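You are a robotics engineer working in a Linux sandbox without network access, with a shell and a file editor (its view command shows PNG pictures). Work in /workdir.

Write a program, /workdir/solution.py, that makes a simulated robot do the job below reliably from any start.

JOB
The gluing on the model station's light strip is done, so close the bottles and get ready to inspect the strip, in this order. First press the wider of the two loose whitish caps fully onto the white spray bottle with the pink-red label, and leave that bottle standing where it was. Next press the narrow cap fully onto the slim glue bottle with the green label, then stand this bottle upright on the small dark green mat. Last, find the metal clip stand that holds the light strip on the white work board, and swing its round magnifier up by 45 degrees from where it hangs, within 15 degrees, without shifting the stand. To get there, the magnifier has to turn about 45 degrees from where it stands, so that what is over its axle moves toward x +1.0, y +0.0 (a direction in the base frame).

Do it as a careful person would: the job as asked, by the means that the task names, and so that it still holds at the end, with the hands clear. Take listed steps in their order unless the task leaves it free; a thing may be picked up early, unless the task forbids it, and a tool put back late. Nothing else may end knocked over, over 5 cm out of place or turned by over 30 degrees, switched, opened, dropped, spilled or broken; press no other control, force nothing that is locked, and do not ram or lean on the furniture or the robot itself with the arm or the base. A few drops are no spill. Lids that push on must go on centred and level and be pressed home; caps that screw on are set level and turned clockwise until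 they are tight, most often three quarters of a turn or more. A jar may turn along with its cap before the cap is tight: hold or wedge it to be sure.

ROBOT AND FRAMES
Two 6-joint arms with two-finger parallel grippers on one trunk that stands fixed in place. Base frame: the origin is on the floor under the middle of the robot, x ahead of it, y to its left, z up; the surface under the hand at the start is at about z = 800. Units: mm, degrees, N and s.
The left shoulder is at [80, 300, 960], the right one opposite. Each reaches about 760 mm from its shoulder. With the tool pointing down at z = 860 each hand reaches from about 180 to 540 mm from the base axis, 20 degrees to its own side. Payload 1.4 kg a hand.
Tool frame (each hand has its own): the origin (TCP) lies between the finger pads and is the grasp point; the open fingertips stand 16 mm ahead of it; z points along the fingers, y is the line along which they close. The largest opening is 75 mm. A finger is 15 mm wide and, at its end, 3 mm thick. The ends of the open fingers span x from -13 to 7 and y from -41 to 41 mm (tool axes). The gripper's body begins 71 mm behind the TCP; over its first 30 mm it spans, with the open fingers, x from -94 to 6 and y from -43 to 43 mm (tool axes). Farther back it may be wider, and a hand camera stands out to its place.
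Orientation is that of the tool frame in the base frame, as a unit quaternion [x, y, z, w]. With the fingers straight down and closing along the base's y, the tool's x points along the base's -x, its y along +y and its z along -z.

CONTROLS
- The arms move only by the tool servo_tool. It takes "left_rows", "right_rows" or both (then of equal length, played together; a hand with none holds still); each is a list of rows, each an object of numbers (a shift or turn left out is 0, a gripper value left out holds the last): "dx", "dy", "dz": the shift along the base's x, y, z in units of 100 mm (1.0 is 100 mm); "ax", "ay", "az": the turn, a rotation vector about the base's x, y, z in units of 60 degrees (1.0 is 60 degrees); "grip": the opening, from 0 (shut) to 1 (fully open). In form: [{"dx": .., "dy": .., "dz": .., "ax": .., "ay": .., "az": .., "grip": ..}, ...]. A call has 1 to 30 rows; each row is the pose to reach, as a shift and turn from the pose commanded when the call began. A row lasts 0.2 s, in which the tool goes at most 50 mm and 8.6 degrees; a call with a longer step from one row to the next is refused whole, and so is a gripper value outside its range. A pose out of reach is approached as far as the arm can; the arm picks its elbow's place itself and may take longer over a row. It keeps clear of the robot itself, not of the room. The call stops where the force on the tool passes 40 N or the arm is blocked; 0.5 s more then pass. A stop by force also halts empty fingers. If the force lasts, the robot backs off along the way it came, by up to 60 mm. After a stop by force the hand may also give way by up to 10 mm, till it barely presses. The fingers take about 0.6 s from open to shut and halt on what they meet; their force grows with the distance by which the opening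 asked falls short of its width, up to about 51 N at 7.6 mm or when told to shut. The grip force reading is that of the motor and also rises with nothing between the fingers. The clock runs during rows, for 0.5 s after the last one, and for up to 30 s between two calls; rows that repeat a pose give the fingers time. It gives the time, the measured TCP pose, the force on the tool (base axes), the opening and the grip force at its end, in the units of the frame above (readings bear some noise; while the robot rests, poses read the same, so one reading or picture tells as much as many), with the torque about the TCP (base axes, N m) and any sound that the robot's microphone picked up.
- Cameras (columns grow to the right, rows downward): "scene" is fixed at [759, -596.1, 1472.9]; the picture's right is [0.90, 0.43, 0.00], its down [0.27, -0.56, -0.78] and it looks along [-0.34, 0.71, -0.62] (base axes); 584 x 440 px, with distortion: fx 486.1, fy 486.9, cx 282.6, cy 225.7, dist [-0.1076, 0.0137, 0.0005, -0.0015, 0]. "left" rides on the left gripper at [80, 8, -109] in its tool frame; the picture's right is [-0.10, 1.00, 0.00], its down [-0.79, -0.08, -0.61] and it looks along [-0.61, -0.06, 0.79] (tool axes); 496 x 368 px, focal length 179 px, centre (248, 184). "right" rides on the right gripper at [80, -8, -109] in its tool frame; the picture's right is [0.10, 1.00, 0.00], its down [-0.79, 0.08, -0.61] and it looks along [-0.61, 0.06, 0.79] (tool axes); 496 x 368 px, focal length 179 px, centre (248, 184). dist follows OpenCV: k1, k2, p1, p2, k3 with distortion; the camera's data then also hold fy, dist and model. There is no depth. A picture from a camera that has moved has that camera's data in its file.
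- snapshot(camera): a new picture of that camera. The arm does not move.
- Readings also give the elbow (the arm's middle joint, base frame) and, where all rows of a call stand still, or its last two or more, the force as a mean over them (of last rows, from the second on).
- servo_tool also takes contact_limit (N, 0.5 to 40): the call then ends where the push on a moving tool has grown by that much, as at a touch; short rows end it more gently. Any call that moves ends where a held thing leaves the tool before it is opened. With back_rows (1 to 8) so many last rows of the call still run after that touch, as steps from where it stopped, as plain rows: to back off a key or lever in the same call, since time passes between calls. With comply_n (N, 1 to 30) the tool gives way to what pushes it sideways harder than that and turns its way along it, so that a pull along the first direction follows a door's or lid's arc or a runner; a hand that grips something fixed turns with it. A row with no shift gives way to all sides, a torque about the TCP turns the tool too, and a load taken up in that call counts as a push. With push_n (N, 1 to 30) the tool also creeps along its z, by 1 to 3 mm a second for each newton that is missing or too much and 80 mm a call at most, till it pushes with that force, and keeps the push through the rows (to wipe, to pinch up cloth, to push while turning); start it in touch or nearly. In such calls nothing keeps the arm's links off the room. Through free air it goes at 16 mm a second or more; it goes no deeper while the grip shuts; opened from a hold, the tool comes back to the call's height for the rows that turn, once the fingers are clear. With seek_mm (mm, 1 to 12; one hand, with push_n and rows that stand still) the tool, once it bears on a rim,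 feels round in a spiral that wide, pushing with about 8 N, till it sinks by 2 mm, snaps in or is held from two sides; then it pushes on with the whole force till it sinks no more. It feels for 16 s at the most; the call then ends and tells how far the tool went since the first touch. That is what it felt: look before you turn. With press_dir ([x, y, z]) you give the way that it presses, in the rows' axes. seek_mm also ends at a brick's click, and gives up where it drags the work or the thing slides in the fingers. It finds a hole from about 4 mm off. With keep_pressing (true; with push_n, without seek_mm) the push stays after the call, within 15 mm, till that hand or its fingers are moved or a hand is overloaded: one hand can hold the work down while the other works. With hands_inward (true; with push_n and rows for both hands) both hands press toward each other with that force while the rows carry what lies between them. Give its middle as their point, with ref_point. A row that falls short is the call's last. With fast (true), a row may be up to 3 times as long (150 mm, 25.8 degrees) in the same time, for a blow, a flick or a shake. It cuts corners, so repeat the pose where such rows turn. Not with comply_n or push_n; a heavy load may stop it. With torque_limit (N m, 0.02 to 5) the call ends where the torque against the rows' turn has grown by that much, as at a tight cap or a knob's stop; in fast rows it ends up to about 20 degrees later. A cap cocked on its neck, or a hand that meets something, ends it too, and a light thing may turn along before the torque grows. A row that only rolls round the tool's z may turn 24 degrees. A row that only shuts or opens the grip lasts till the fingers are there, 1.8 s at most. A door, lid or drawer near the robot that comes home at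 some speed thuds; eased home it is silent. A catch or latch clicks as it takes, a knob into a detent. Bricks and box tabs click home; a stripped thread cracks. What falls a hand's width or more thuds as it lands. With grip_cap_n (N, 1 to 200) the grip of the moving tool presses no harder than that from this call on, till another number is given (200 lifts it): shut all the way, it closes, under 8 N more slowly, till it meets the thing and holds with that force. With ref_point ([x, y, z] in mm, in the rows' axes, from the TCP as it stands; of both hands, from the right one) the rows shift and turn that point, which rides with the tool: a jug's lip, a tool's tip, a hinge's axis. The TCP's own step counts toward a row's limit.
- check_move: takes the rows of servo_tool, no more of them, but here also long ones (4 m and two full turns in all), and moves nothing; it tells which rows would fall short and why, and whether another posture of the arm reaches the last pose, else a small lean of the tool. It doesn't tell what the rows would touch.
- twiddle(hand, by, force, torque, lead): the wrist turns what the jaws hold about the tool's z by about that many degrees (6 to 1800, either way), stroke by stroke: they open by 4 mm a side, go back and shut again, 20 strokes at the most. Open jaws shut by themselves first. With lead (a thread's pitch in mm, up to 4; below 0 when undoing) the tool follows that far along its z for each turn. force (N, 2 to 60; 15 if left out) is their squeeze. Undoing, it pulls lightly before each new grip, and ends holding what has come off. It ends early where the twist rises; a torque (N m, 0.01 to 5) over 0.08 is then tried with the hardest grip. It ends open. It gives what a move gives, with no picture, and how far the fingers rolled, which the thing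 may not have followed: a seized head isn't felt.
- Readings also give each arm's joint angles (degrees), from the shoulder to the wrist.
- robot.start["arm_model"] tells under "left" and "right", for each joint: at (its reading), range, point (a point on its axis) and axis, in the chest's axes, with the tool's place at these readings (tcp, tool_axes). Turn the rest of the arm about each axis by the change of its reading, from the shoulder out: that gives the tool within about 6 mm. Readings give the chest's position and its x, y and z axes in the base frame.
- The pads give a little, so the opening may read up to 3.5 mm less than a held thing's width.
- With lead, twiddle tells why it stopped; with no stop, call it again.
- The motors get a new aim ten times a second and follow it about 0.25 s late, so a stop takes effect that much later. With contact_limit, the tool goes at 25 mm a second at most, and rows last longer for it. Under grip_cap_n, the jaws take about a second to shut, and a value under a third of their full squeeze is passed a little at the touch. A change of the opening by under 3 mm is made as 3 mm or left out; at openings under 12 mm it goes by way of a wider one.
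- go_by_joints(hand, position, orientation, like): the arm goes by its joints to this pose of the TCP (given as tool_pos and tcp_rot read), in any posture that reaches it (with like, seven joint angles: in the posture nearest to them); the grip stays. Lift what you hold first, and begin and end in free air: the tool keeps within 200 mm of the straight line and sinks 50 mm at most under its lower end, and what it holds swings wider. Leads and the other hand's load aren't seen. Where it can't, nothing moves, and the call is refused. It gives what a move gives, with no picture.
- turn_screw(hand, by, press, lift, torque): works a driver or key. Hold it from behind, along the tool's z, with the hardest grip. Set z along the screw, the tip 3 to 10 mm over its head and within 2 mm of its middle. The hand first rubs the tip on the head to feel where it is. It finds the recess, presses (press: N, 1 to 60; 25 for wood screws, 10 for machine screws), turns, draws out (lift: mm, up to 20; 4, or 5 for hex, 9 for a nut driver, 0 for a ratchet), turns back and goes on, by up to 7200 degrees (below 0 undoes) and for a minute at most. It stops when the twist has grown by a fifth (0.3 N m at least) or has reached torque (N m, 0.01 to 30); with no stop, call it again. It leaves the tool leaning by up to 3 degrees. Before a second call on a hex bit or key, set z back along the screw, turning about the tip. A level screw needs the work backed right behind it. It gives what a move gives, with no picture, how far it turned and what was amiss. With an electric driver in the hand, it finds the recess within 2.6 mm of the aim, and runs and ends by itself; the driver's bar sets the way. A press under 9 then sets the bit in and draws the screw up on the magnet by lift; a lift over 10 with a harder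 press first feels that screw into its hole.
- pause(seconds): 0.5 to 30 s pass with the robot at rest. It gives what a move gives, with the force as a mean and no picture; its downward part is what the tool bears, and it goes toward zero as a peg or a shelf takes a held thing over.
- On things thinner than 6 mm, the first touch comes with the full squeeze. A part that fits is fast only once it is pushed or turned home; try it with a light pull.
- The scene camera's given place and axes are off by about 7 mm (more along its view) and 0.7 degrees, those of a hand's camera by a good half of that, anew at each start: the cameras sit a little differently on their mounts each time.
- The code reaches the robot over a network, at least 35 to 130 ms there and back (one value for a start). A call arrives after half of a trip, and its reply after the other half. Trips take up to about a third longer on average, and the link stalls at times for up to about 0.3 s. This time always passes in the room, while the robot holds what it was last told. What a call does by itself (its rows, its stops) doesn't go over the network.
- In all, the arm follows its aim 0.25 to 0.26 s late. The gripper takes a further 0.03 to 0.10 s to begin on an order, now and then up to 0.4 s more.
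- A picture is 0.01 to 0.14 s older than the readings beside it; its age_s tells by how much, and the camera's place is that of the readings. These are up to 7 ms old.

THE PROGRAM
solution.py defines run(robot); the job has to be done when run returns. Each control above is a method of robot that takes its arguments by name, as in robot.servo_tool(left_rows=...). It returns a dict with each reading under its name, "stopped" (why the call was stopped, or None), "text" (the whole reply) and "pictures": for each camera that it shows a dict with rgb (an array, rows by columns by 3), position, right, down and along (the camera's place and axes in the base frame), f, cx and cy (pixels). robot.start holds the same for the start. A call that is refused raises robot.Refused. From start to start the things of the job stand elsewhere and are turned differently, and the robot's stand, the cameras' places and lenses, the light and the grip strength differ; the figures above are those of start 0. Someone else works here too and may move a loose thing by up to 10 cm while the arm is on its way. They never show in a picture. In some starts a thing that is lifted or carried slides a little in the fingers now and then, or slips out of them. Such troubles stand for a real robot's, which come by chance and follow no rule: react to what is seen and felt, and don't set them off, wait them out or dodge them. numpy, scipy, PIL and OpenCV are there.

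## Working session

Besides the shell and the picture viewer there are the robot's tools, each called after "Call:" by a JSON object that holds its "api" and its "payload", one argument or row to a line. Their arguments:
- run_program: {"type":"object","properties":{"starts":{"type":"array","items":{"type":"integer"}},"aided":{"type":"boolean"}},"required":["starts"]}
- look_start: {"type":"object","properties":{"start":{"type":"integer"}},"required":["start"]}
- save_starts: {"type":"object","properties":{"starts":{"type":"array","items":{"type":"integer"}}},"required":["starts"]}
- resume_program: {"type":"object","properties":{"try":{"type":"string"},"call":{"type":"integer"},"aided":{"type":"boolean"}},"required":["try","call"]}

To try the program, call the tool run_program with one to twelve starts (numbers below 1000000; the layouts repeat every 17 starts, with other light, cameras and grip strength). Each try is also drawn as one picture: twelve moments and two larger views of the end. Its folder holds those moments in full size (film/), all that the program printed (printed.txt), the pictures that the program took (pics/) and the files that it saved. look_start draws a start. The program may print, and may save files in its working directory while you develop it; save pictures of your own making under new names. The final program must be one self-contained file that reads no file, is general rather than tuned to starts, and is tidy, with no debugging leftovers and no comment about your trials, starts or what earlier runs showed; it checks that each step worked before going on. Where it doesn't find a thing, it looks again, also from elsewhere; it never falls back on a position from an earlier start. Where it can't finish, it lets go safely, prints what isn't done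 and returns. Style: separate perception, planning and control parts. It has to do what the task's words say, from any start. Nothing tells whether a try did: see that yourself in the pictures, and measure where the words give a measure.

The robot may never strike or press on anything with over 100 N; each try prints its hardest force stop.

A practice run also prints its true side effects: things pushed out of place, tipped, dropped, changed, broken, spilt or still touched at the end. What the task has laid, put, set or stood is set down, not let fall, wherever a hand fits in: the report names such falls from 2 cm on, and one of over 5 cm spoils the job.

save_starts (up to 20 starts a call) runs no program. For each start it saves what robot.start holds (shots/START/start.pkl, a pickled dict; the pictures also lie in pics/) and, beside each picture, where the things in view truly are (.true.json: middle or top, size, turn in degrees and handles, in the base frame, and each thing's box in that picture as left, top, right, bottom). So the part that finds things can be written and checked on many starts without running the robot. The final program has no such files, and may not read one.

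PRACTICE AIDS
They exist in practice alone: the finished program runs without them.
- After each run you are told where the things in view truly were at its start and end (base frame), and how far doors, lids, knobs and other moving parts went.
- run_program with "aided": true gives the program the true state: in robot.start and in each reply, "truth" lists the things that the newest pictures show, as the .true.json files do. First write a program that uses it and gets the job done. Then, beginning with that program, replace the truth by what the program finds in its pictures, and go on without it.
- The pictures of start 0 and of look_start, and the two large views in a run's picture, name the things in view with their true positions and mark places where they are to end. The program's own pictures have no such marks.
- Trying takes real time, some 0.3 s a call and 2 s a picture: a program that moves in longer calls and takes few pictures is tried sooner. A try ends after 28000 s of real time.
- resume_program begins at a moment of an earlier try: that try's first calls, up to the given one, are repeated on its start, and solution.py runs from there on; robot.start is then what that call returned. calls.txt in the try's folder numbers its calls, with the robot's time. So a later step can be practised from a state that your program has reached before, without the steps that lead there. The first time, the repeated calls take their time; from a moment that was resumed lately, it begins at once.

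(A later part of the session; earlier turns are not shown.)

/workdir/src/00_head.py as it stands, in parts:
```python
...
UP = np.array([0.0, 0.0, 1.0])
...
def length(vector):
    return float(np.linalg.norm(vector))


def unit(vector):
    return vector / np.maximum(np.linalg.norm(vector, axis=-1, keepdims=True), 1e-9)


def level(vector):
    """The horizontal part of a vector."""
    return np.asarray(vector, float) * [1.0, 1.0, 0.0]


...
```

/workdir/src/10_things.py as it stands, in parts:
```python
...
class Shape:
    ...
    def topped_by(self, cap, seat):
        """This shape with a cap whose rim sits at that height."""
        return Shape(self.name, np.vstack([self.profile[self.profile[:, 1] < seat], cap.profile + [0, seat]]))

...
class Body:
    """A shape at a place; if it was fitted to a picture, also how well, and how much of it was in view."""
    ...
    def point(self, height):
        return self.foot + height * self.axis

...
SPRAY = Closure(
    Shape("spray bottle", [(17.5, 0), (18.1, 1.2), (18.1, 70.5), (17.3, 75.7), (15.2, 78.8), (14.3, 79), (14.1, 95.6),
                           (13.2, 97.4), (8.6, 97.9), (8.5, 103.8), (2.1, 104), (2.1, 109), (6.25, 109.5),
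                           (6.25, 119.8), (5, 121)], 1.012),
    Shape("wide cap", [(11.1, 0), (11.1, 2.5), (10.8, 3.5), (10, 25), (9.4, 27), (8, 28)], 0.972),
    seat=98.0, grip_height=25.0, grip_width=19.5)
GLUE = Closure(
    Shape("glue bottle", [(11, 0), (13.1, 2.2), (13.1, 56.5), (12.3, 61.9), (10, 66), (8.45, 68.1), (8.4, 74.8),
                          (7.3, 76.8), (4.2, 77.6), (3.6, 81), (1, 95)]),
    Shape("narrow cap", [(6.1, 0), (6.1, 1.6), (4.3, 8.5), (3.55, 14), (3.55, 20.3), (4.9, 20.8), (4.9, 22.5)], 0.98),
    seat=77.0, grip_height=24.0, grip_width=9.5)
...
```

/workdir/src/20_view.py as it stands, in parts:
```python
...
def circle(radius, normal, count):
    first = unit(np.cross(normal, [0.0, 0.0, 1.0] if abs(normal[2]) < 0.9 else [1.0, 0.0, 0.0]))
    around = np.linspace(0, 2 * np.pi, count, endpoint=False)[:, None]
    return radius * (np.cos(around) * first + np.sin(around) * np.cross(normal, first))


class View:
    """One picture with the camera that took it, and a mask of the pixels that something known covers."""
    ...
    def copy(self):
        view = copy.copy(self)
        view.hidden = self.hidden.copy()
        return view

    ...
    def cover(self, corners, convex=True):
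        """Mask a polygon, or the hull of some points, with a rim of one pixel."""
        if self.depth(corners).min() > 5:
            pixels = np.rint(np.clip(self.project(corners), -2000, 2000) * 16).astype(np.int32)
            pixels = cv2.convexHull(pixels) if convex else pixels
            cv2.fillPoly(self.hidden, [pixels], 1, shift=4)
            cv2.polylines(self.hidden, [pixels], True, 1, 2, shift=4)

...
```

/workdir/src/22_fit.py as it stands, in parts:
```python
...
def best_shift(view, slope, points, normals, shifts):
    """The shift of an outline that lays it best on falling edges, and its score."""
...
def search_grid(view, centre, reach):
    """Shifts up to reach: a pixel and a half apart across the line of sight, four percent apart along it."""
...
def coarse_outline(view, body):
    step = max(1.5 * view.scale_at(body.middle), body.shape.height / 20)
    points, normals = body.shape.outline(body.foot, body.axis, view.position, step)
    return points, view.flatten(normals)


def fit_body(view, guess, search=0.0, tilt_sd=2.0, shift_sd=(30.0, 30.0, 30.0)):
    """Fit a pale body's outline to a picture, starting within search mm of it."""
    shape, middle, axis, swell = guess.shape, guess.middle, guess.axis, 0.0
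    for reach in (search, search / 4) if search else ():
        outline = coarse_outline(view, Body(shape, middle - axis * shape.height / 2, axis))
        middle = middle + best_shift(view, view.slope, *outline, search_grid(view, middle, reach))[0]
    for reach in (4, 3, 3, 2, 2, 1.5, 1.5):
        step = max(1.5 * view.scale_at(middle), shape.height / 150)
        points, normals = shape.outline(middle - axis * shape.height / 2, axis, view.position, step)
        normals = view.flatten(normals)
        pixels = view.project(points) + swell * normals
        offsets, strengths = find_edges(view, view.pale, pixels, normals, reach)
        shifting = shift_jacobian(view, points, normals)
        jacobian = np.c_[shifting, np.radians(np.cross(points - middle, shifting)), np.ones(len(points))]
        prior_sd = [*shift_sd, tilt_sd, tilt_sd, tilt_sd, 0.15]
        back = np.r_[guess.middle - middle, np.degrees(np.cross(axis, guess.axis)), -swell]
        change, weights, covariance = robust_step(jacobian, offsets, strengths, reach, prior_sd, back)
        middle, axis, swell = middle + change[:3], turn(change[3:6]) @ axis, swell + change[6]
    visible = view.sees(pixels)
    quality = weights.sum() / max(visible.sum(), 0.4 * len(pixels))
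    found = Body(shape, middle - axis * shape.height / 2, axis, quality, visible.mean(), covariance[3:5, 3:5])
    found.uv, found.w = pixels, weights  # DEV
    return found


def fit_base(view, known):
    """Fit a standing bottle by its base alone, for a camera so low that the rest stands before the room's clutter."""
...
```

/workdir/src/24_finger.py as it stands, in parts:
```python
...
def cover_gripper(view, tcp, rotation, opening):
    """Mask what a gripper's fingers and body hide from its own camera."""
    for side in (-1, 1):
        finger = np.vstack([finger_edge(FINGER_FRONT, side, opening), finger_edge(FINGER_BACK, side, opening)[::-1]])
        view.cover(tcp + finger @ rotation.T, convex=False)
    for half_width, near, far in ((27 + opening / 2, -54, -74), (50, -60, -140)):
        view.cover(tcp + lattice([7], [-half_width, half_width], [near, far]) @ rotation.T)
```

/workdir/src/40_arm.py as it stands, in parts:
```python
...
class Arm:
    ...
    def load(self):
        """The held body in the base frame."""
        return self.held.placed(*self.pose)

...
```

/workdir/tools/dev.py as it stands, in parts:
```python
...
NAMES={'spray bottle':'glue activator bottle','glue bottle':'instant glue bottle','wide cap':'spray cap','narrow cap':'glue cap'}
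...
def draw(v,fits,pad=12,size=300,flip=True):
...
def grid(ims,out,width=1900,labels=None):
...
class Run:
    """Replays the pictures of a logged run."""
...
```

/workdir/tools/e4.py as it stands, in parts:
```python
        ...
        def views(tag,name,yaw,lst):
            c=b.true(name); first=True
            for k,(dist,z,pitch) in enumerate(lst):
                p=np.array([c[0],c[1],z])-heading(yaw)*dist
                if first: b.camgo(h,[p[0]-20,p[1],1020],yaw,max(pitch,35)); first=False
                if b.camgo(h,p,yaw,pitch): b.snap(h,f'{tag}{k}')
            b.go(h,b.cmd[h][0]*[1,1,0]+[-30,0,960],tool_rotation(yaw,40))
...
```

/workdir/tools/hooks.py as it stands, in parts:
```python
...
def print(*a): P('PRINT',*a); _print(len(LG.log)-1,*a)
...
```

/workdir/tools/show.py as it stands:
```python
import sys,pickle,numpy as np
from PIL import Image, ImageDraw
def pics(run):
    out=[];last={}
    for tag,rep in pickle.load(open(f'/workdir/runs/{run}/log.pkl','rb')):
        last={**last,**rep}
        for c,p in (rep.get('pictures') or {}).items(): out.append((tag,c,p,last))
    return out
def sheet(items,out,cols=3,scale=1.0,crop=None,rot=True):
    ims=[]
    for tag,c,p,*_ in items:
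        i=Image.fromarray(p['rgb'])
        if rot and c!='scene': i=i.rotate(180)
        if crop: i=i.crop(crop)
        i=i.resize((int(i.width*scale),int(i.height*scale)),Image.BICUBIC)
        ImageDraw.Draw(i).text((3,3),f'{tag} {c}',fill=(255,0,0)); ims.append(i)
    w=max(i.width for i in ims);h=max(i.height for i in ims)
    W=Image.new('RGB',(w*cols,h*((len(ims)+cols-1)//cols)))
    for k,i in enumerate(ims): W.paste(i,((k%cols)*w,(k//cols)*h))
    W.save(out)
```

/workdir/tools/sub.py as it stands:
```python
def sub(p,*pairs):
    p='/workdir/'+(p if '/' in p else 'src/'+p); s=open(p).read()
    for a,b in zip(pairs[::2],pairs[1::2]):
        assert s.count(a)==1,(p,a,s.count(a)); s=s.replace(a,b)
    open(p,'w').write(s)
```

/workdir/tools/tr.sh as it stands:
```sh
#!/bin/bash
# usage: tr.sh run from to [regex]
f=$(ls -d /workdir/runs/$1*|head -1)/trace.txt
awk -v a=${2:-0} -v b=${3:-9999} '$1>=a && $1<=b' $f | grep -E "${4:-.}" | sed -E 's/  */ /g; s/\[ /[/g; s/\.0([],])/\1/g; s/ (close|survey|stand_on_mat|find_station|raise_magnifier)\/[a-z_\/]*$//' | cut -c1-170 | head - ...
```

View /workdir/view/a.png

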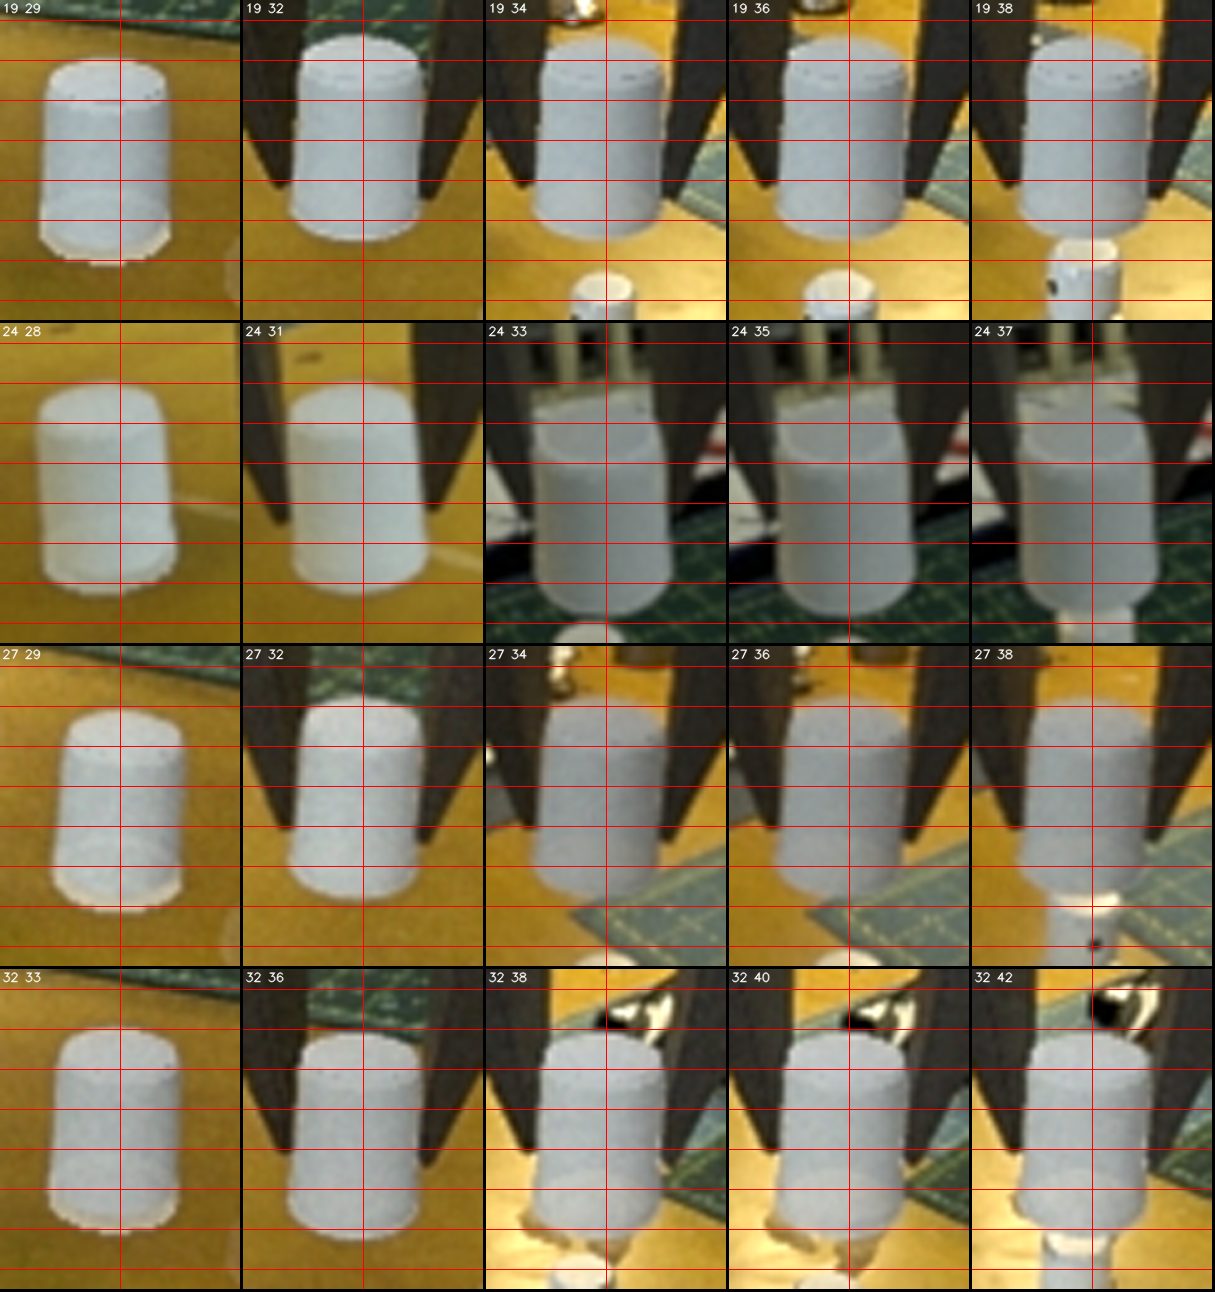

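```bash
cd /workdir && cat > tools/t23.py <<'EOF'
import sys; sys.path.insert(0,'/workdir/tools')
from dev import *
for d in sorted(glob.glob(f'/workdir/runs/{sys.argv[1]}*')):
    r=Run(os.path.basename(d)); last=None; s=''
    for m in r.views:
        h=m.get('held')
        if not h: last=None; continue
        t=m['T'].get(NAMES[h['name']]); pos,rot=m['pose']; rel=(np.array(t['centre'])-pos)@rot
        if last is None: s+=f" | {h['name'][:6]}@{m['call']} t{t.get('tilt')}"
        elif abs(t.get('tilt')-last[1])>2 or length((rel-last[0])*[1,0,1])>4.5: s+=f" [{m['call']}: d{(rel-last[0]).round(0)} t{t.get('tilt')}]"
        last=(rel,t.get('tilt'))
    print(r.name,s[:400])
EOF
python tools/t23.py 023; python - <<'EOF'
import pickle
v=pickle.load(open('/workdir/runs/023_start24/views.pkl','rb'))
for m in v:
    if m['call'] in(31,33): print(m['T']['spray cap'])
EOF
bash tools/tr.sh 023_start24 30 82 'go|slide|push|PRESS|LOWER|!!|GAP|ALIGN|fit wide' 64 | cut -c1-120
```

```text
023_start19  | wide c@32 t1 | narrow@97 t1 | glue b@154 t1
023_start20  | wide c@32 t0 | narrow@78 t1
023_start23  | wide c@40 t1 | narrow@93 t1
023_start24  | wide c@31 t1 [33: d[ 4.  2. -4.] t12] | narrow@108 t1 | glue b@147 t1
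023_start26  | wide c@32 t1 | narrow@104 t1 [106: d[-1.  1. -1.] t6] [108: d[-2. -1.  2.] t2] | glue b@136 t1 [139: d[-4.  1. -5.] t2]
023_start27  | wide c@32 t0 | wide c@123 t1 [125: d[ 5. -1.  3.] t1] | wide c@216 t1 [218: d[ 6. -1.  2.] t6] | wide c@306 t0 [308: d[ 5. -1.  1.] t0]
023_start29  | wide c@32 t0 | narrow@81 t1 | glue b@114 t0
023_start30  | wide c@32 t1 | narrow@67 t1 | glue b@110 t1
023_start31  | wide c@32 t1 | narrow@75 t1 | glue b@110 t1
023_start32  | wide c@36 t1 | narrow@84 t1 | glue b@124 t1
023_start33  | wide c@32 t1 [36: d[-5.  3.  1.] t1] | narrow@89 t0
023_start35  | wide c@32 t0 | narrow@84 t1 | glue b@127 t1
{'name': 'spray cap', 'centre': [498.0, -109.0, 826.0], 'size': [22.0, 22.0, 28.0], 'yaw': -90.0, 'tilt': 1, 'foot_top_z': [812.0, 840.0]}
{'name': 'spray cap', 'centre': [492.0, 80.0, 956.0], 'size': [22.0, 22.0, 28.0], 'yaw': -94.0, 'tilt': 12, 'foot_top_z': [940.0, 973.0]}
30 slide left miss [-1.1 1. -7.1] wide cap [506.4 -103.4 809.9] w 20.70 ([498, -109, 826], 1)
31 fit wide cap [506.4 -103.4 810.2] err [8.4 5.6 -1.8] moved [0. 0. 0.3] tilt 0.9 q 0.92 seen 0.63 d 141
32 go left [500. 85.7 965. ] yaw -26 pitch 30 miss [-0.9 -0.4 -0.6] rows 23 t 62.60
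33 fit wide cap [503.2 83.6 936. ] err [11.2 3.6 -4. ] moved [0.1 0.1 -3. ] tilt 0.5 q 0.60 seen 0.64 d 142
34 go left [510.4 83.8 963.6] yaw -26 pitch 30 miss [-0.9 -0.4 -0.1] rows 2 t 63.80
35 fit wide cap [513.7 81.5 935. ] err [12.7 3.5 -3. ] moved [0.1 0. -0.1] tilt 0.6 q 0.56 seen 0.64 d 142
35 ALIGN wide cap est-true [4.6 0.3 -0.4] est [-0.3 -1. 17.1] held [10.3 0. 26.9]
36 slide left miss [-0.2 0.3 -1.2] wide cap [514.2 82.6 925.8] w 19.20 ([501, 80, 945], 12)
37 fit wide cap [514.3 82.5 925.3] err [13.3 2.5 -3.7] moved [0. -0. -0.6] tilt 0.1 q 0.46 seen 0.65 d 143
37 ALIGN wide cap est-true [5.3 -0.2 -0.8] est [-0.7 0.4 7.7] held [10.3 0. 26.9]
38 slide left miss [-0.2 0.7 0.1] wide cap [514.7 82.6 917.3] w 19.20 ([501, 80, 937], 12)
39 slide left miss [0.3 -0.4 -0.1] wide cap [515.3 81.4 913. ] w 19.20 ([502, 79, 932], 12)
40 slide left miss [0.5 0.1 2.8] wide cap [515.5 82. 911.8] w 19.20 ([502, 79, 931], 12)
41 slide left miss [0.2 -1. 1.2] wide cap [515.1 80.9 906. ] w 19.20 ([502, 79, 925], 11)
42 slide left miss [1.1 -0.1 1.6] wide cap [516. 81.8 902.3] w 19.20 ([503, 79, 922], 12)
42 LOWER wide cap 0.00 True
43 push 2.00 at [-0.1 0.3 6. ] w 19.20 F [-4.1 1.5 1. ] ([502, 79, 919], 11) ([505, 78, 852], 2)
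44 push 4.00 at [0.9 0.2 5.3] w 19.20 F [-1. 0.3 4.6] ([503, 79, 919], 12) ([505, 77, 852], 1)
45 push 6.00 at [2.8 0.3 4.6] w 19.20 F [3. -1.8 8.6] ([505, 78, 919], 12) ([506, 77, 852], 0)
46 push 2.00 at [3.5 -1.1 5.7] w 19.20 F [-4.3 2.1 -0.2] ([505, 78, 919], 12) ([506, 77, 852], 0)
47 push 0.00 at [4.2 -1.3 6.4] w 19.20 F [-1.4 0.7 0.1] ([505, 78, 919], 12) ([506, 77, 852], 0)
47 PRESS wide cap False []
48 slide left miss [0.5 -0. -2.3] wide cap [514. 82.5 902.4] w 19.20 ([501, 80, 921], 11)
49 slide left miss [0.7 0.1 -0.1] wide cap [514.2 82.6 900.7] w 19.20 ([501, 80, 920], 11)
50 push 2.00 at [-1.2 0. 6.5] w 19.20 F [-0.2 -0.1 1. ] ([501, 80, 920], 12) ([504, 78, 853], 2)
51 push 4.00 at [-0.9 0.3 5.8] w 19.20 F [2.3 -1. 4.1] ([501, 80, 919], 12) ([504, 78, 853], 2)
52 push 6.00 at [-1.2 0.7 5.5] w 19.20 F [1.4 -1. 5.1] ([501, 80, 919], 12) ([504, 78, 853], 2)
53 push 2.00 at [0.1 -0.4 5.9] w 19.20 F [-2. 0.8 1.4] ([502, 79, 919], 12) ([504, 78, 852], 2)
54 push 0.00 at [2.3 -0.5 6.5] w 19.20 F [0.6 -0.1 0.6] ([504, 79, 919], 12) ([505, 78, 852], 1)
54 PRESS wide cap False []
55 slide left miss [0.9 -0.6 0.3] wide cap [516.9 82.1 905.1] w 19.20 ([504, 79, 924], 11)
56 slide left miss [1.3 -0.6 2.1] wide cap [517.4 82. 902.9] w 19.20 ([504, 79, 922], 12)
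57 push 2.00 at [-0.5 1.2 6.6] w 19.20 F [3.6 -1.9 2.2] ([502, 80, 919], 11) ([504, 78, 853], 2)
58 push 4.00 at [-0.8 1.4 6.1] w 19.20 F [-1.1 0.2 2.6] ([502, 80, 919], 11) ([504, 78, 853], 2)
59 push 6.00 at [-0.1 1.5 5.2] w 19.20 F [2.9 -1.8 6.1] ([503, 80, 919], 11) ([505, 78, 852], 1)
60 push 2.00 at [1.3 0.7 5.8] w 19.20 F [-1.6 0.8 1.3] ([503, 79, 919], 11) ([505, 78, 852], 1)
61 push 0.00 at [1.8 0.4 7.1] w 19.20 F [1.4 -0.7 0.5] ([504, 79, 920], 11) ([505, 78, 852], 1)
61 PRESS wide cap False []
62 slide left miss [0.7 -0.4 0.2] wide cap [515.7 80. 904.9] w 19.20 ([503, 79, 924], 11)
63 slide left miss [0.8 0.2 0.9] wide cap [515.8 80.6 901.7] w 19.20 ([503, 79, 920], 11)
64 push 2.00 at [1.4 -0.3 6.3] w 19.20 F [4.6 -2.7 3.1] ([503, 79, 919], 12) ([505, 78, 852], 1)
65 push 4.00 at [1.3 -0.3 5.5] w 19.20 F [5.3 -2.9 5.2] ([503, 79, 919], 12) ([505, 78, 852], 1)
66 push 6.00 at [0.5 0.1 5.2] w 19.20 F [-0.4 0. 4.9] ([503, 79, 919], 12) ([505, 78, 852], 1)
67 push 2.00 at [2.3 -0.8 6. ] w 19.20 F [-4. 1.8 0.7] ([504, 79, 919], 12) ([505, 78, 852], 0)
68 push 0.00 at [3.6 -0.5 6.5] w 19.20 F [1.2 -0.3 0.4] ([505, 78, 919], 12) ([506, 77, 852], 0)
68 PRESS wide cap False []
69 slide left miss [0.5 1. -1.2] wide cap [515.4 82.9 929. ] w 19.20 ([502, 80, 948], 11)
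70 fit wide cap [515.4 82.9 928.5] err [13.4 2.9 -3.5] moved [0. -0. -0.5] tilt 0.2 q 0.50 seen 0.64 d 143
70 ALIGN wide cap est-true [5.4 -0.1 -0.7] est [0.4 1.1 10.8] held [10.3 0. 26.9]
71 slide left miss [0.1 0.9 -0.3] wide cap [514.7 83. 926.9] w 19.20 ([502, 80, 946], 11)
72 fit wide cap [514.7 83. 926.4] err [12.7 3. -2.6] moved [0. -0. -0.5] tilt 0.1 q 0.48 seen 0.65 d 143
72 ALIGN wide cap est-true [4.7 0.1 -1.2] est [-0.2 0.9 8.4] held [10.3 0. 26.9]
73 slide left miss [-1.2 -0.6 -1.2] wide cap [513.3 81.7 916.4] w 19.20 ([501, 80, 935], 11)
74 slide left miss [-0.2 0.7 0.9] wide cap [514.3 83. 914.3] w 19.20 ([501, 80, 934], 11)
75 slide left miss [-1.2 -1.1 -2.3] wide cap [513.4 81.1 907. ] w 19.20 ([501, 80, 926], 11)
76 slide left miss [-0.6 0.6 -2. ] wide cap [513.9 82.9 903.2] w 19.20 ([500, 80, 923], 11)
77 slide left miss [0.3 0.1 0.5] wide cap [514.8 82.4 901.6] w 19.20 ([502, 80, 921], 11)
77 LOWER wide cap 0.00 True
78 push 2.00 at [-0.5 0.3 5.8] w 19.20 F [-1.8 0.4 1.6] ([501, 80, 919], 11) ([504, 78, 853], 2)
79 push 4.00 at [0.1 0.6 5. ] w 19.20 F [-1. 0. 4.3] ([502, 79, 919], 11) ([504, 78, 852], 1)
80 push 6.00 at [2.6 0.3 4.3] w 19.20 F [3.5 -1.5 8.2] ([504, 78, 919], 12) ([505, 78, 852], 0)
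81 push 8.00 at [2.3 0.7 3.9] w 19.20 F [-2.2 0.5 7.8] ([504, 78, 919], 12) ([505, 78, 852], 0)
82 push 10.00 at [2.2 0.6 3.6] w 19.20 F [1.9 -1.2 11.7] ([504, 78, 919], 12) ([505, 78, 852], 0)
```

```bash
cd /workdir && for d in runs/023*; do echo -n "$(basename $d) "; grep -E ' shut ' $d/trace.txt | head -3 | awk '{printf "w%s f%s | ",$5,$7}'; echo; done; python - <<'EOF'
import pickle
L=pickle.load(open('/workdir/runs/023_start24/log.pkl','rb'))
for c in (27,29,30,32,34,36): 
    r=L[c][1]; print(L[c][0],{k:v for k,v in r.items() if k in('time','left_gripper_width','left_finger_force','left_wrist_force','left_tool_pos','left_joint angles','heard')})
print(L[32][1]['text'][:900])
EOF
```

```text
023_start19 w20.50 f19.60 | w9.00 f29.50 | w25.60 f9.50 | 
023_start20 w20.60 f19.50 | w9.20 f28.30 | w24.70 f12.90 | 
023_start23 w20.50 f17.50 | w9.00 f26.60 | 
023_start24 w20.70 f19.90 | w9.00 f31.40 | w25.70 f9.30 | 
023_start26 w19.60 f19.20 | w9.20 f28.90 | w25.60 f15.00 | 
023_start27 w19.40 f20.30 | w19.70 f20.60 | w19.40 f20.40 | 
023_start29 w20.80 f18.90 | w8.90 f33.00 | w25.70 f9.50 | 
023_start30 w19.70 f19.10 | w10.00 f26.50 | w25.90 f7.90 | 
023_start31 w19.50 f19.80 | w9.60 f29.60 | w25.60 f14.50 | 
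023_start32 w19.90 f17.90 | w9.80 f28.20 | w23.80 f12.90 | 
023_start33 w20.50 f18.80 | w9.10 f28.20 | 
023_start35 w19.60 f17.50 | w9.80 f25.90 | w25.20 f15.60 | 
27 close/pick/slide {'time': 53.2, 'left_tool_pos': [498.5, -100.5, 820.8], 'left_wrist_force': [-7.5, 6.1, 1.0], 'left_gripper_width': 44.0, 'left_finger_force': 0.1, 'left_joint angles': [42.2, 68.2, 0.0, 36.9, 46.3, 90.0, 2.4]}
29 close/pick/shut {'time': 55.7, 'left_tool_pos': [499.0, -100.0, 821.0], 'left_wrist_force': [-2.4, 1.3, 1.0], 'left_gripper_width': 20.7, 'left_finger_force': 19.9, 'left_joint angles': [42.1, 68.1, 0.0, 37.0, 46.3, 89.9, 2.1]}
30 close/pick/slide {'time': 57.2, 'left_tool_pos': [497.9, -99.0, 834.0], 'left_wrist_force': [8.0, -7.6, -0.7], 'left_gripper_width': 20.7, 'left_finger_force': 20.1, 'left_joint angles': [42.2, 68.8, 0.0, 32.4, 50.7, 89.9, 2.1]}
32 close/look_over/go/travel {'time': 62.6, 'left_tool_pos': [493.5, 85.5, 962.7], 'left_wrist_force': [-5.8, 2.3, -2.4], 'left_gripper_width': 19.2, 'left_finger_force': 19.6, 'left_joint angles': [26.1, 30.8, 0.0, 71.1, 49.5, 90.0, 2.4]}
34 close/go/travel {'time': 63.8, 'left_tool_pos': [501.8, 84.4, 961.0], 'left_wrist_force': [-5.9, 1.7, -1.6], 'left_gripper_width': 19.2, 'left_finger_force': 20.0, 'left_joint angles': [25.7, 33.2, 0.0, 67.7, 50.8, 89.8, 2.4]}
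36 close/lower_cap/slide {'time': 65.4, 'left_tool_pos': [502.3, 85.4, 951.7], 'left_wrist_force': [0.8, -1.7, 2.0], 'left_gripper_width': 19.2, 'left_finger_force': 20.1, 'left_joint angles': [25.6, 33.1, 0.0, 69.9, 48.7, 89.8, 2.3]}
time: 62.6
left_tool_pos: [493.5, 85.5, 962.7]
left_tcp_rot: [0.198, 0.949, -0.06, 0.239]
left_wrist_force: [-5.8, 2.3, -2.4]
left_torque: [0.04, -0.06, 0.02]
left_gripper_width: 19.2
left_finger_force: 19.6
left_joint angles: [26.1, 30.8, 0.0, 71.1, 49.5, 90.0, 2.4]
left_elbow: [199.0, 232.2, 1187.0]
right_tool_pos: [310.3, -398.6, 998.3]
right_tcp_rot: [0.169, 0.97, -0.029, 0.169]
right_wrist_force: [-2.0, 2.1, -2.4]
right_torque: [-0.01, -0.06, 0.0]
right_gripper_width: 75.0
right_finger_force: 0.1
right_joint angles: [-21.6, -9.3, 0.0, 108.7, 60.8, 89.3, -1.7]
right_elbow: [39.0, -292.1, 1221.0]
left joints allow a turn about the tool's z of: [120.0, -120.0]
chest position: [-0.1, 0.0, 960.0]
chest axes: [[1.0, 0.0, 0.0], [0.0, 1.0, 0.0], [0.0, 0.0, 1.0]]
```

```bash
cd /workdir && python - <<'EOF'
import sys; sys.path.insert(0,'tools')
from sub import sub
sub('22_fit.py',"prior_sd = [*shift_sd, tilt_sd, tilt_sd, tilt_sd, 0.15]","prior_sd = np.r_[shift_sd, tilt_sd * np.ones(3), 0.15]")
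EOF
cat > tools/t24.py <<'EOF'
import sys; sys.path.insert(0,'/workdir/tools')
from dev import *
SH={'wide cap':SPRAY.cap,'narrow cap':GLUE.cap,'glue bottle':GLUE.bottle.topped_by(GLUE.cap,77)}
def inhand(pat):
    for d in sorted(glob.glob(f'/workdir/runs/{pat}*')):
        r=Run(os.path.basename(d)); first=None; n=0
        for m in r.views:
            h=m.get('held')
            if not h: first=None; n=0; continue
            first=first or h; n+=1
            if n>5: continue
            v=View(r.log[m['call']][1]['pictures'][m['arm']]); pos,rot=m['pose']
            v.position,v.rotation=(m['position']-pos)@rot,rot.T@m['rotation']
            yield r.name,m,v,Body(SH[h['name']],first['foot'],first['axis']),n
if __name__=='__main__':
    for name,m,v,b,n in inhand('023'):
        if b.name!=sys.argv[1]: continue
        cover_gripper(v,np.zeros(3),np.eye(3),m['opening']-float(sys.argv[2]))
        f0=fit_body(v,b,tilt_sd=0.05,shift_sd=(0.05,0.3,0.05))
        f=fit_body(v,b,tilt_sd=np.array([0.5,8,0.5]),shift_sd=(4,0.3,4))
        if n==1: print('\n',name[-2:],end=' ')
        d=f.middle-b.middle; fw=np.cross(b.axis,[0,1,0])
        print('[%.1f %.1f t%.0f q%.2f/%.2f]'%(d@fw,d@b.axis,np.degrees(np.cross(b.axis,f.axis)[1]),f0.quality,f.quality),end=' ')
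EOF
python tools/t24.py 'wide cap' 0; echo; python tools/t24.py 'narrow cap' 0; echo;  python tools/t24.py 'glue bottle' 0
```

```text
 19 [-0.4 -0.2 t-1 q0.89/0.91] [-0.5 -0.3 t1 q0.78/0.80] [-0.3 -0.2 t0 q0.80/0.80] [0.0 -0.1 t-1 q0.63/0.65] [-0.5 -0.2 t3 q0.64/0.68] 
 20 [0.4 0.2 t-1 q0.91/0.91] [0.4 0.2 t-1 q0.82/0.83] [0.4 0.1 t-1 q0.84/0.85] [0.5 0.2 t-2 q0.78/0.79] [0.7 0.2 t-3 q0.75/0.78] 
 23 [0.4 0.1 t-6 q0.74/0.77] [0.4 0.2 t-1 q0.86/0.85] [0.4 0.2 t-0 q0.87/0.87] [0.6 0.4 t-1 q0.71/0.72] [1.0 0.4 t-4 q0.67/0.69] 
 24 [-0.1 -0.0 t0 q0.93/0.93] [5.1 -0.4 t-7 q0.28/0.70] [5.6 -0.2 t-9 q0.27/0.78] [8.4 2.6 t-11 q0.40/0.57] [8.3 2.1 t-9 q0.33/0.58] 
 26 [0.8 0.4 t-1 q0.92/0.93] [2.5 0.9 t-2 q0.62/0.78] [2.6 0.9 t-2 q0.61/0.75] [3.1 1.1 t-5 q0.57/0.70] 
 27 [0.4 0.2 t-1 q0.91/0.91] [0.4 0.3 t1 q0.73/0.75] [0.3 0.3 t2 q0.67/0.69] [0.4 0.1 t0 q0.59/0.61] [-0.1 0.0 t1 q0.65/0.66] 
 27 [1.0 0.5 t-1 q0.94/0.97] [1.4 -1.1 t-0 q0.15/0.75] [1.2 -1.2 t-1 q0.16/0.77] [1.6 -1.1 t-2 q0.16/0.61] [4.4 -0.2 t-9 q0.20/0.60] 
 27 [0.5 0.2 t-1 q0.92/0.92] [0.6 -2.7 t-5 q0.17/0.72] [0.9 -2.5 t-6 q0.17/0.73] [1.1 -2.4 t-7 q0.19/0.58] [0.2 -2.7 t-3 q0.18/0.65] 
 27 [0.5 0.2 t-1 q0.95/0.95] [-0.1 0.0 t-1 q0.78/0.78] [0.2 0.3 t0 q0.74/0.78] [0.6 0.3 t-0 q0.61/0.63] [1.3 0.4 t-4 q0.60/0.64] 
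 29 [-1.5 -0.8 t2 q0.87/0.92] [0.0 -0.1 t4 q0.57/0.64] [-1.1 -0.7 t3 q0.59/0.68] [-0.7 -0.3 t6 q0.55/0.65] [-0.7 -0.3 t2 q0.63/0.66] 
 30 [0.2 0.1 t-0 q0.92/0.94] [0.8 0.4 t1 q0.84/0.85] [0.9 0.5 t1 q0.78/0.80] [-0.2 -0.3 t2 q0.61/0.67] 
 31 [0.6 0.3 t2 q0.90/0.92] [1.0 0.4 t2 q0.69/0.73] [1.4 0.7 t2 q0.64/0.68] [0.7 0.4 t3 q0.64/0.66] 
 32 [-0.0 -0.0 t0 q0.94/0.93] [0.2 0.1 t2 q0.71/0.73] [0.2 0.1 t-1 q0.69/0.69] [-0.1 -0.1 t-2 q0.56/0.58] 
 33 [0.1 0.1 t-1 q0.94/0.95] [-0.1 -0.2 t-2 q0.74/0.76] [-0.5 -0.3 t-2 q0.80/0.82] [-0.6 -0.2 t2 q0.77/0.79] [-0.7 -0.3 t0 q0.77/0.79] 
 35 [-0.1 -0.0 t-0 q0.90/0.90] [1.2 0.5 t3 q0.72/0.80] [1.0 0.4 t4 q0.71/0.79] [1.6 0.4 t-4 q0.62/0.67] [2.0 0.5 t-6 q0.65/0.77] 

 19 [-3.5 -1.8 t-1 q0.73/0.90] [-3.7 -1.8 t3 q0.67/0.84] [-3.7 -1.8 t-1 q0.66/0.89] [-3.8 -1.8 t-1 q0.65/0.88] [-3.7 -1.7 t-1 q0.60/0.82] 
 20 [-0.5 -0.3 t-1 q0.87/0.88] [-0.2 -0.1 t-2 q0.69/0.73] [0.2 0.1 t-1 q0.82/0.82] [0.1 0.0 t-0 q0.82/0.83] [0.0 0.0 t1 q0.87/0.88] 
 23 [-0.6 -0.3 t-1 q0.90/0.92] [-3.1 -1.2 t-1 q0.21/0.25] [0.3 0.1 t-1 q0.73/0.75] [-0.3 -0.0 t2 q0.71/0.76] [-0.4 -0.0 t2 q0.69/0.71] 
 24 [-0.2 -0.1 t-2 q0.81/0.85] [-1.2 -0.5 t0 q0.67/0.71] [-0.3 -0.2 t-2 q0.77/0.79] [-0.0 0.1 t-0 q0.86/0.87] [-0.1 0.1 t1 q0.77/0.80] 
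 26 [-0.5 -0.2 t-0 q0.83/0.84] [-0.3 -0.1 t-1 q0.76/0.78] [-0.6 -0.2 t-1 q0.84/0.87] [0.3 0.2 t-2 q0.78/0.80] 
 29 [-0.6 -0.3 t0 q0.86/0.86] [0.1 0.1 t-0 q0.72/0.69] [-0.3 -0.1 t-1 q0.88/0.91] [-0.1 0.0 t-1 q0.88/0.90] 
 30 [-1.1 -0.6 t-0 q0.85/0.88] [-1.3 -0.7 t-2 q0.67/0.74] [-1.1 -0.6 t-0 q0.69/0.70] [0.1 -0.0 t-6 q0.59/0.59] [-1.1 -0.6 t-3 q0.61/0.64] 
 31 [-0.6 -0.3 t-0 q0.75/0.76] [-0.6 -0.4 t-0 q0.75/0.76] [-0.6 -0.2 t1 q0.84/0.88] [-1.1 -0.6 t1 q0.83/0.87] [-0.6 -0.4 t-2 q0.79/0.83] 
 32 [-1.4 -0.7 t3 q0.74/0.76] [1.1 1.0 t5 q0.61/0.62] [1.8 1.4 t3 q0.59/0.63] [-0.0 0.3 t3 q0.60/0.65] [-2.1 -1.1 t6 q0.72/0.80] 
 33 [-0.3 -0.2 t-2 q0.86/0.89] [2.1 1.4 t1 q0.56/0.60] [-0.2 -0.0 t-4 q0.70/0.78] [-1.2 -0.5 t-0 q0.72/0.74] [-1.4 -0.6 t0 q0.71/0.76] 
 35 [0.9 0.4 t-3 q0.90/0.91] [4.2 2.6 t3 q0.47/0.50] [-0.8 -0.6 t-3 q0.67/0.73] [0.5 0.6 t-0 q0.72/0.81] [2.7 2.5 t6 q0.61/0.65] 

 19 [-3.9 -1.7 t8 q0.30/0.45] [1.8 -2.3 t-4 q0.31/0.51] 
 24 [-4.9 -0.8 t7 q0.35/0.40] [-4.1 -0.5 t8 q0.36/0.44] 
 26 [-6.0 -4.1 t-4 q0.32/0.48] [-7.7 -2.0 t8 q0.39/0.48] 
 29 [-1.8 -2.0 t-4 q0.43/0.47] [-8.1 -3.0 t7 q0.39/0.51] 
 30 [-1.5 -0.4 t0 q0.51/0.48] [0.7 0.9 t1 q0.50/0.54] 
 31 [-5.6 -0.9 t11 q0.40/0.48] [-6.1 -2.1 t5 q0.35/0.49] 
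 32 [9.8 6.3 t1 q0.18/0.48] [4.6 4.8 t6 q0.14/0.35] 
 35 [-5.6 -6.0 t-9 q0.32/0.42] [0.8 -1.5 t-5 q0.35/0.45] 
```

```bash
cd /workdir && cat > /tmp/t.py <<'EOF'
import sys; sys.path.insert(0,'tools')
from t24 import *
ims=[];lab=[]
for name,m,v,b,n in inhand('023'):
    if b.name!='glue bottle' or name[-2:] not in('19','26','29','32','35'): continue
    cover_gripper(v,np.zeros(3),np.eye(3),m['opening'])
    f0=fit_body(v,b,tilt_sd=0.05,shift_sd=(0.05,0.3,0.05))
    ims.append(draw(v,[f0],pad=14,size=430)); lab.append(f"{name[-2:]} {m['call']} t{m['T']['instant glue bottle']['tilt']}")
grid(ims,'view/a.png',1900,lab)
EOF
python /tmp/t.py
```

```text
(no output)
```

View /workdir/view/a.png

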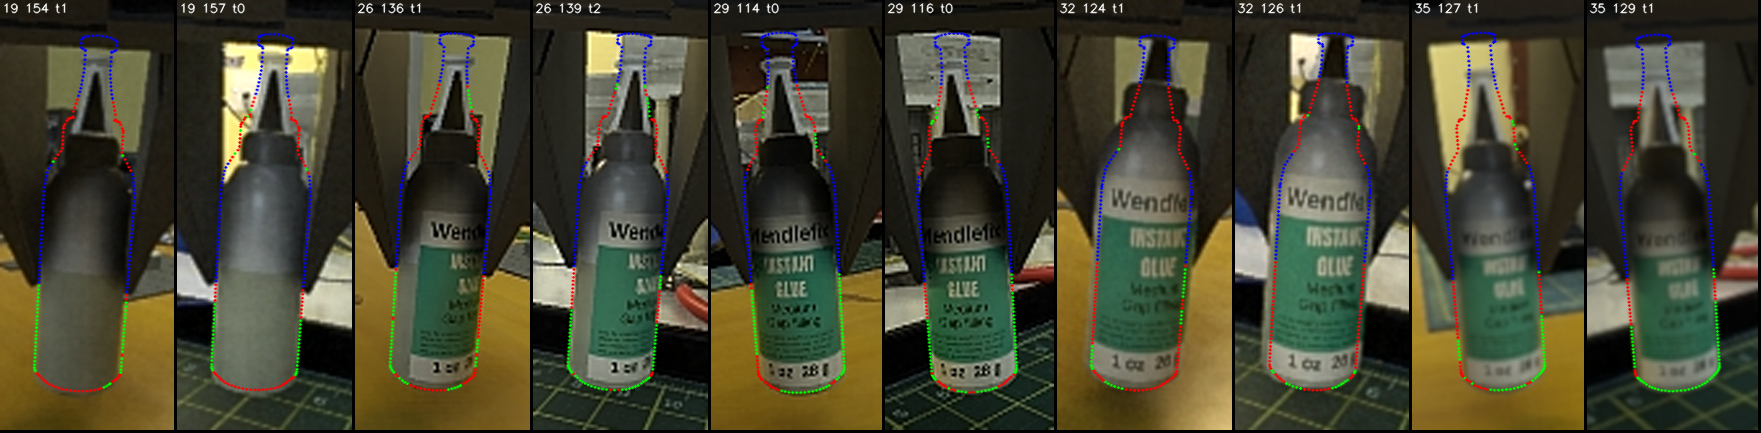

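```bash
cd /workdir && cat > tools/t25.py <<'EOF'
import sys; sys.path.insert(0,'/workdir/tools')
from dev import *
import dev
CAPPED=GLUE.bottle.topped_by(GLUE.cap,77)
def fb(view,known,zsd,top):
    view=view.copy()
    if top: view.cover(np.vstack([known.point(h)+circle(known.shape.radius+15,UP,12) for h in (top,130)]))
    middle=known.foot+best_shift(view,view.slope,*coarse_outline(view,known),search_grid(view,known.foot,12.0))[0]
    return fit_body(view,Body(known.shape,middle,UP),tilt_sd=0.5,shift_sd=(30,30,zsd))
ims=[];lab=[]
for d in sorted(glob.glob('/workdir/runs/023*')):
    r=Run(os.path.basename(d)); ms=[m for m in r.views if 'stand_on_mat/pick/measure' in m['tag']][:3]
    for m in ms:
        v=r.view(m); k=Body(CAPPED,m['bodies']['glue bottle']['foot'],UP); pos,rot=m['pose']; u=unit(level(rot[:,2]))
        a=fit_base(v,k); s=f"{r.name[-2:]} {m['call']} z{a.foot[2]:.0f}"
        for top in (45,60,0):
            f=fb(v,k,30,top); s+=f" | top{top}: {(f.foot-a.foot)@u:5.1f} z{f.foot[2]:.0f} q{f.quality:.2f}"
        print(s)
        if m is ms[0] or m is ms[-1]: ims.append(draw(v,[f],pad=14,size=300)); lab.append(s[:6])
grid(ims,'view/a.png',1500,lab)
EOF
python tools/t25.py
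```

```text
19 139 z806 | top45:  13.1 z796 q0.65 | top60:  12.0 z797 q0.62 | top0:   5.9 z802 q0.57
19 141 z806 | top45:  13.1 z799 q0.55 | top60:  11.7 z800 q0.49 | top0:   8.8 z801 q0.40
19 143 z806 | top45:  10.0 z801 q0.56 | top60:  10.0 z801 q0.50 | top0:   4.6 z804 q0.33
20 109 z796 | top45:  -7.1 z801 q0.65 | top60:  -7.4 z801 q0.67 | top0: -11.4 z803 q0.60
20 111 z796 | top45: -16.3 z803 q0.66 | top60: -16.0 z803 q0.60 | top0: -16.3 z803 q0.49
20 113 z796 | top45: -13.0 z802 q0.64 | top60: -13.0 z802 q0.58 | top0: -13.0 z802 q0.52
23 125 z796 | top45:  -1.7 z798 q0.58 | top60:  -4.4 z800 q0.66 | top0:  -9.0 z803 q0.55
23 127 z796 | top45: -13.1 z803 q0.50 | top60: -13.2 z803 q0.47 | top0: -15.5 z804 q0.38
23 144 z795 | top45:  -4.3 z798 q0.52 | top60:  -5.5 z799 q0.60 | top0:  -9.2 z802 q0.52
24 138 z805 | top45:   8.5 z798 q0.42 | top60:   7.0 z800 q0.45 | top0:   3.6 z802 q0.47
24 140 z805 | top45:   8.6 z800 q0.55 | top60:   8.1 z800 q0.48 | top0:   4.0 z803 q0.36
24 142 z805 | top45:   7.8 z800 q0.55 | top60:   7.2 z801 q0.47 | top0:   2.7 z803 q0.37
26 131 z804 | top45:  10.2 z796 q0.65 | top60:  10.0 z796 q0.68 | top0:   5.8 z800 q0.56
26 133 z804 | top45:   9.3 z799 q0.64 | top60:   8.4 z800 q0.59 | top0:   8.0 z800 q0.47
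29 109 z800 | top45:  -0.9 z801 q0.60 | top60:  -0.4 z800 q0.63 | top0:   5.4 z796 q0.54
29 111 z800 | top45:   7.9 z796 q0.62 | top60:   8.0 z796 q0.47 | top0:  -3.1 z802 q0.41
30 99 z802 | top45:   6.1 z798 q0.71 | top60:   6.4 z797 q0.70 | top0:   0.5 z801 q0.55
30 101 z802 | top45:   4.1 z800 q0.70 | top60:   4.4 z800 q0.61 | top0:   5.8 z799 q0.54
30 103 z802 | top45:   5.1 z799 q0.71 | top60:   5.9 z799 q0.66 | top0:   4.8 z800 q0.57
31 105 z803 | top45:  10.4 z795 q0.65 | top60:   9.4 z796 q0.69 | top0:   4.5 z800 q0.53
31 107 z803 | top45:   8.8 z798 q0.67 | top60:   9.7 z798 q0.58 | top0:   6.0 z800 q0.40
32 117 z794 | top45:  -4.2 z797 q0.60 | top60:  -4.7 z798 q0.74 | top0:  -0.1 z794 q0.39
32 119 z794 | top45:  -9.2 z799 q0.64 | top60:  -9.5 z799 q0.62 | top0:  -9.3 z799 q0.47
32 121 z794 | top45:  -9.0 z799 q0.68 | top60:  -9.7 z800 q0.62 | top0: -11.0 z801 q0.49
33 162 z800 | top45:  -1.0 z800 q0.70 | top60:  -0.9 z800 q0.65 | top0:  -6.0 z804 q0.55
33 164 z800 | top45:  -6.7 z802 q0.58 | top60:  -6.2 z802 q0.53 | top0:  -5.8 z802 q0.41
35 122 z800 | top45:   4.7 z797 q0.81 | top60:   4.8 z796 q0.72 | top0:   9.1 z793 q0.56
35 124 z800 | top45:  14.8 z791 q0.57 | top60:  15.3 z791 q0.46 | top0:  12.8 z792 q0.38
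```

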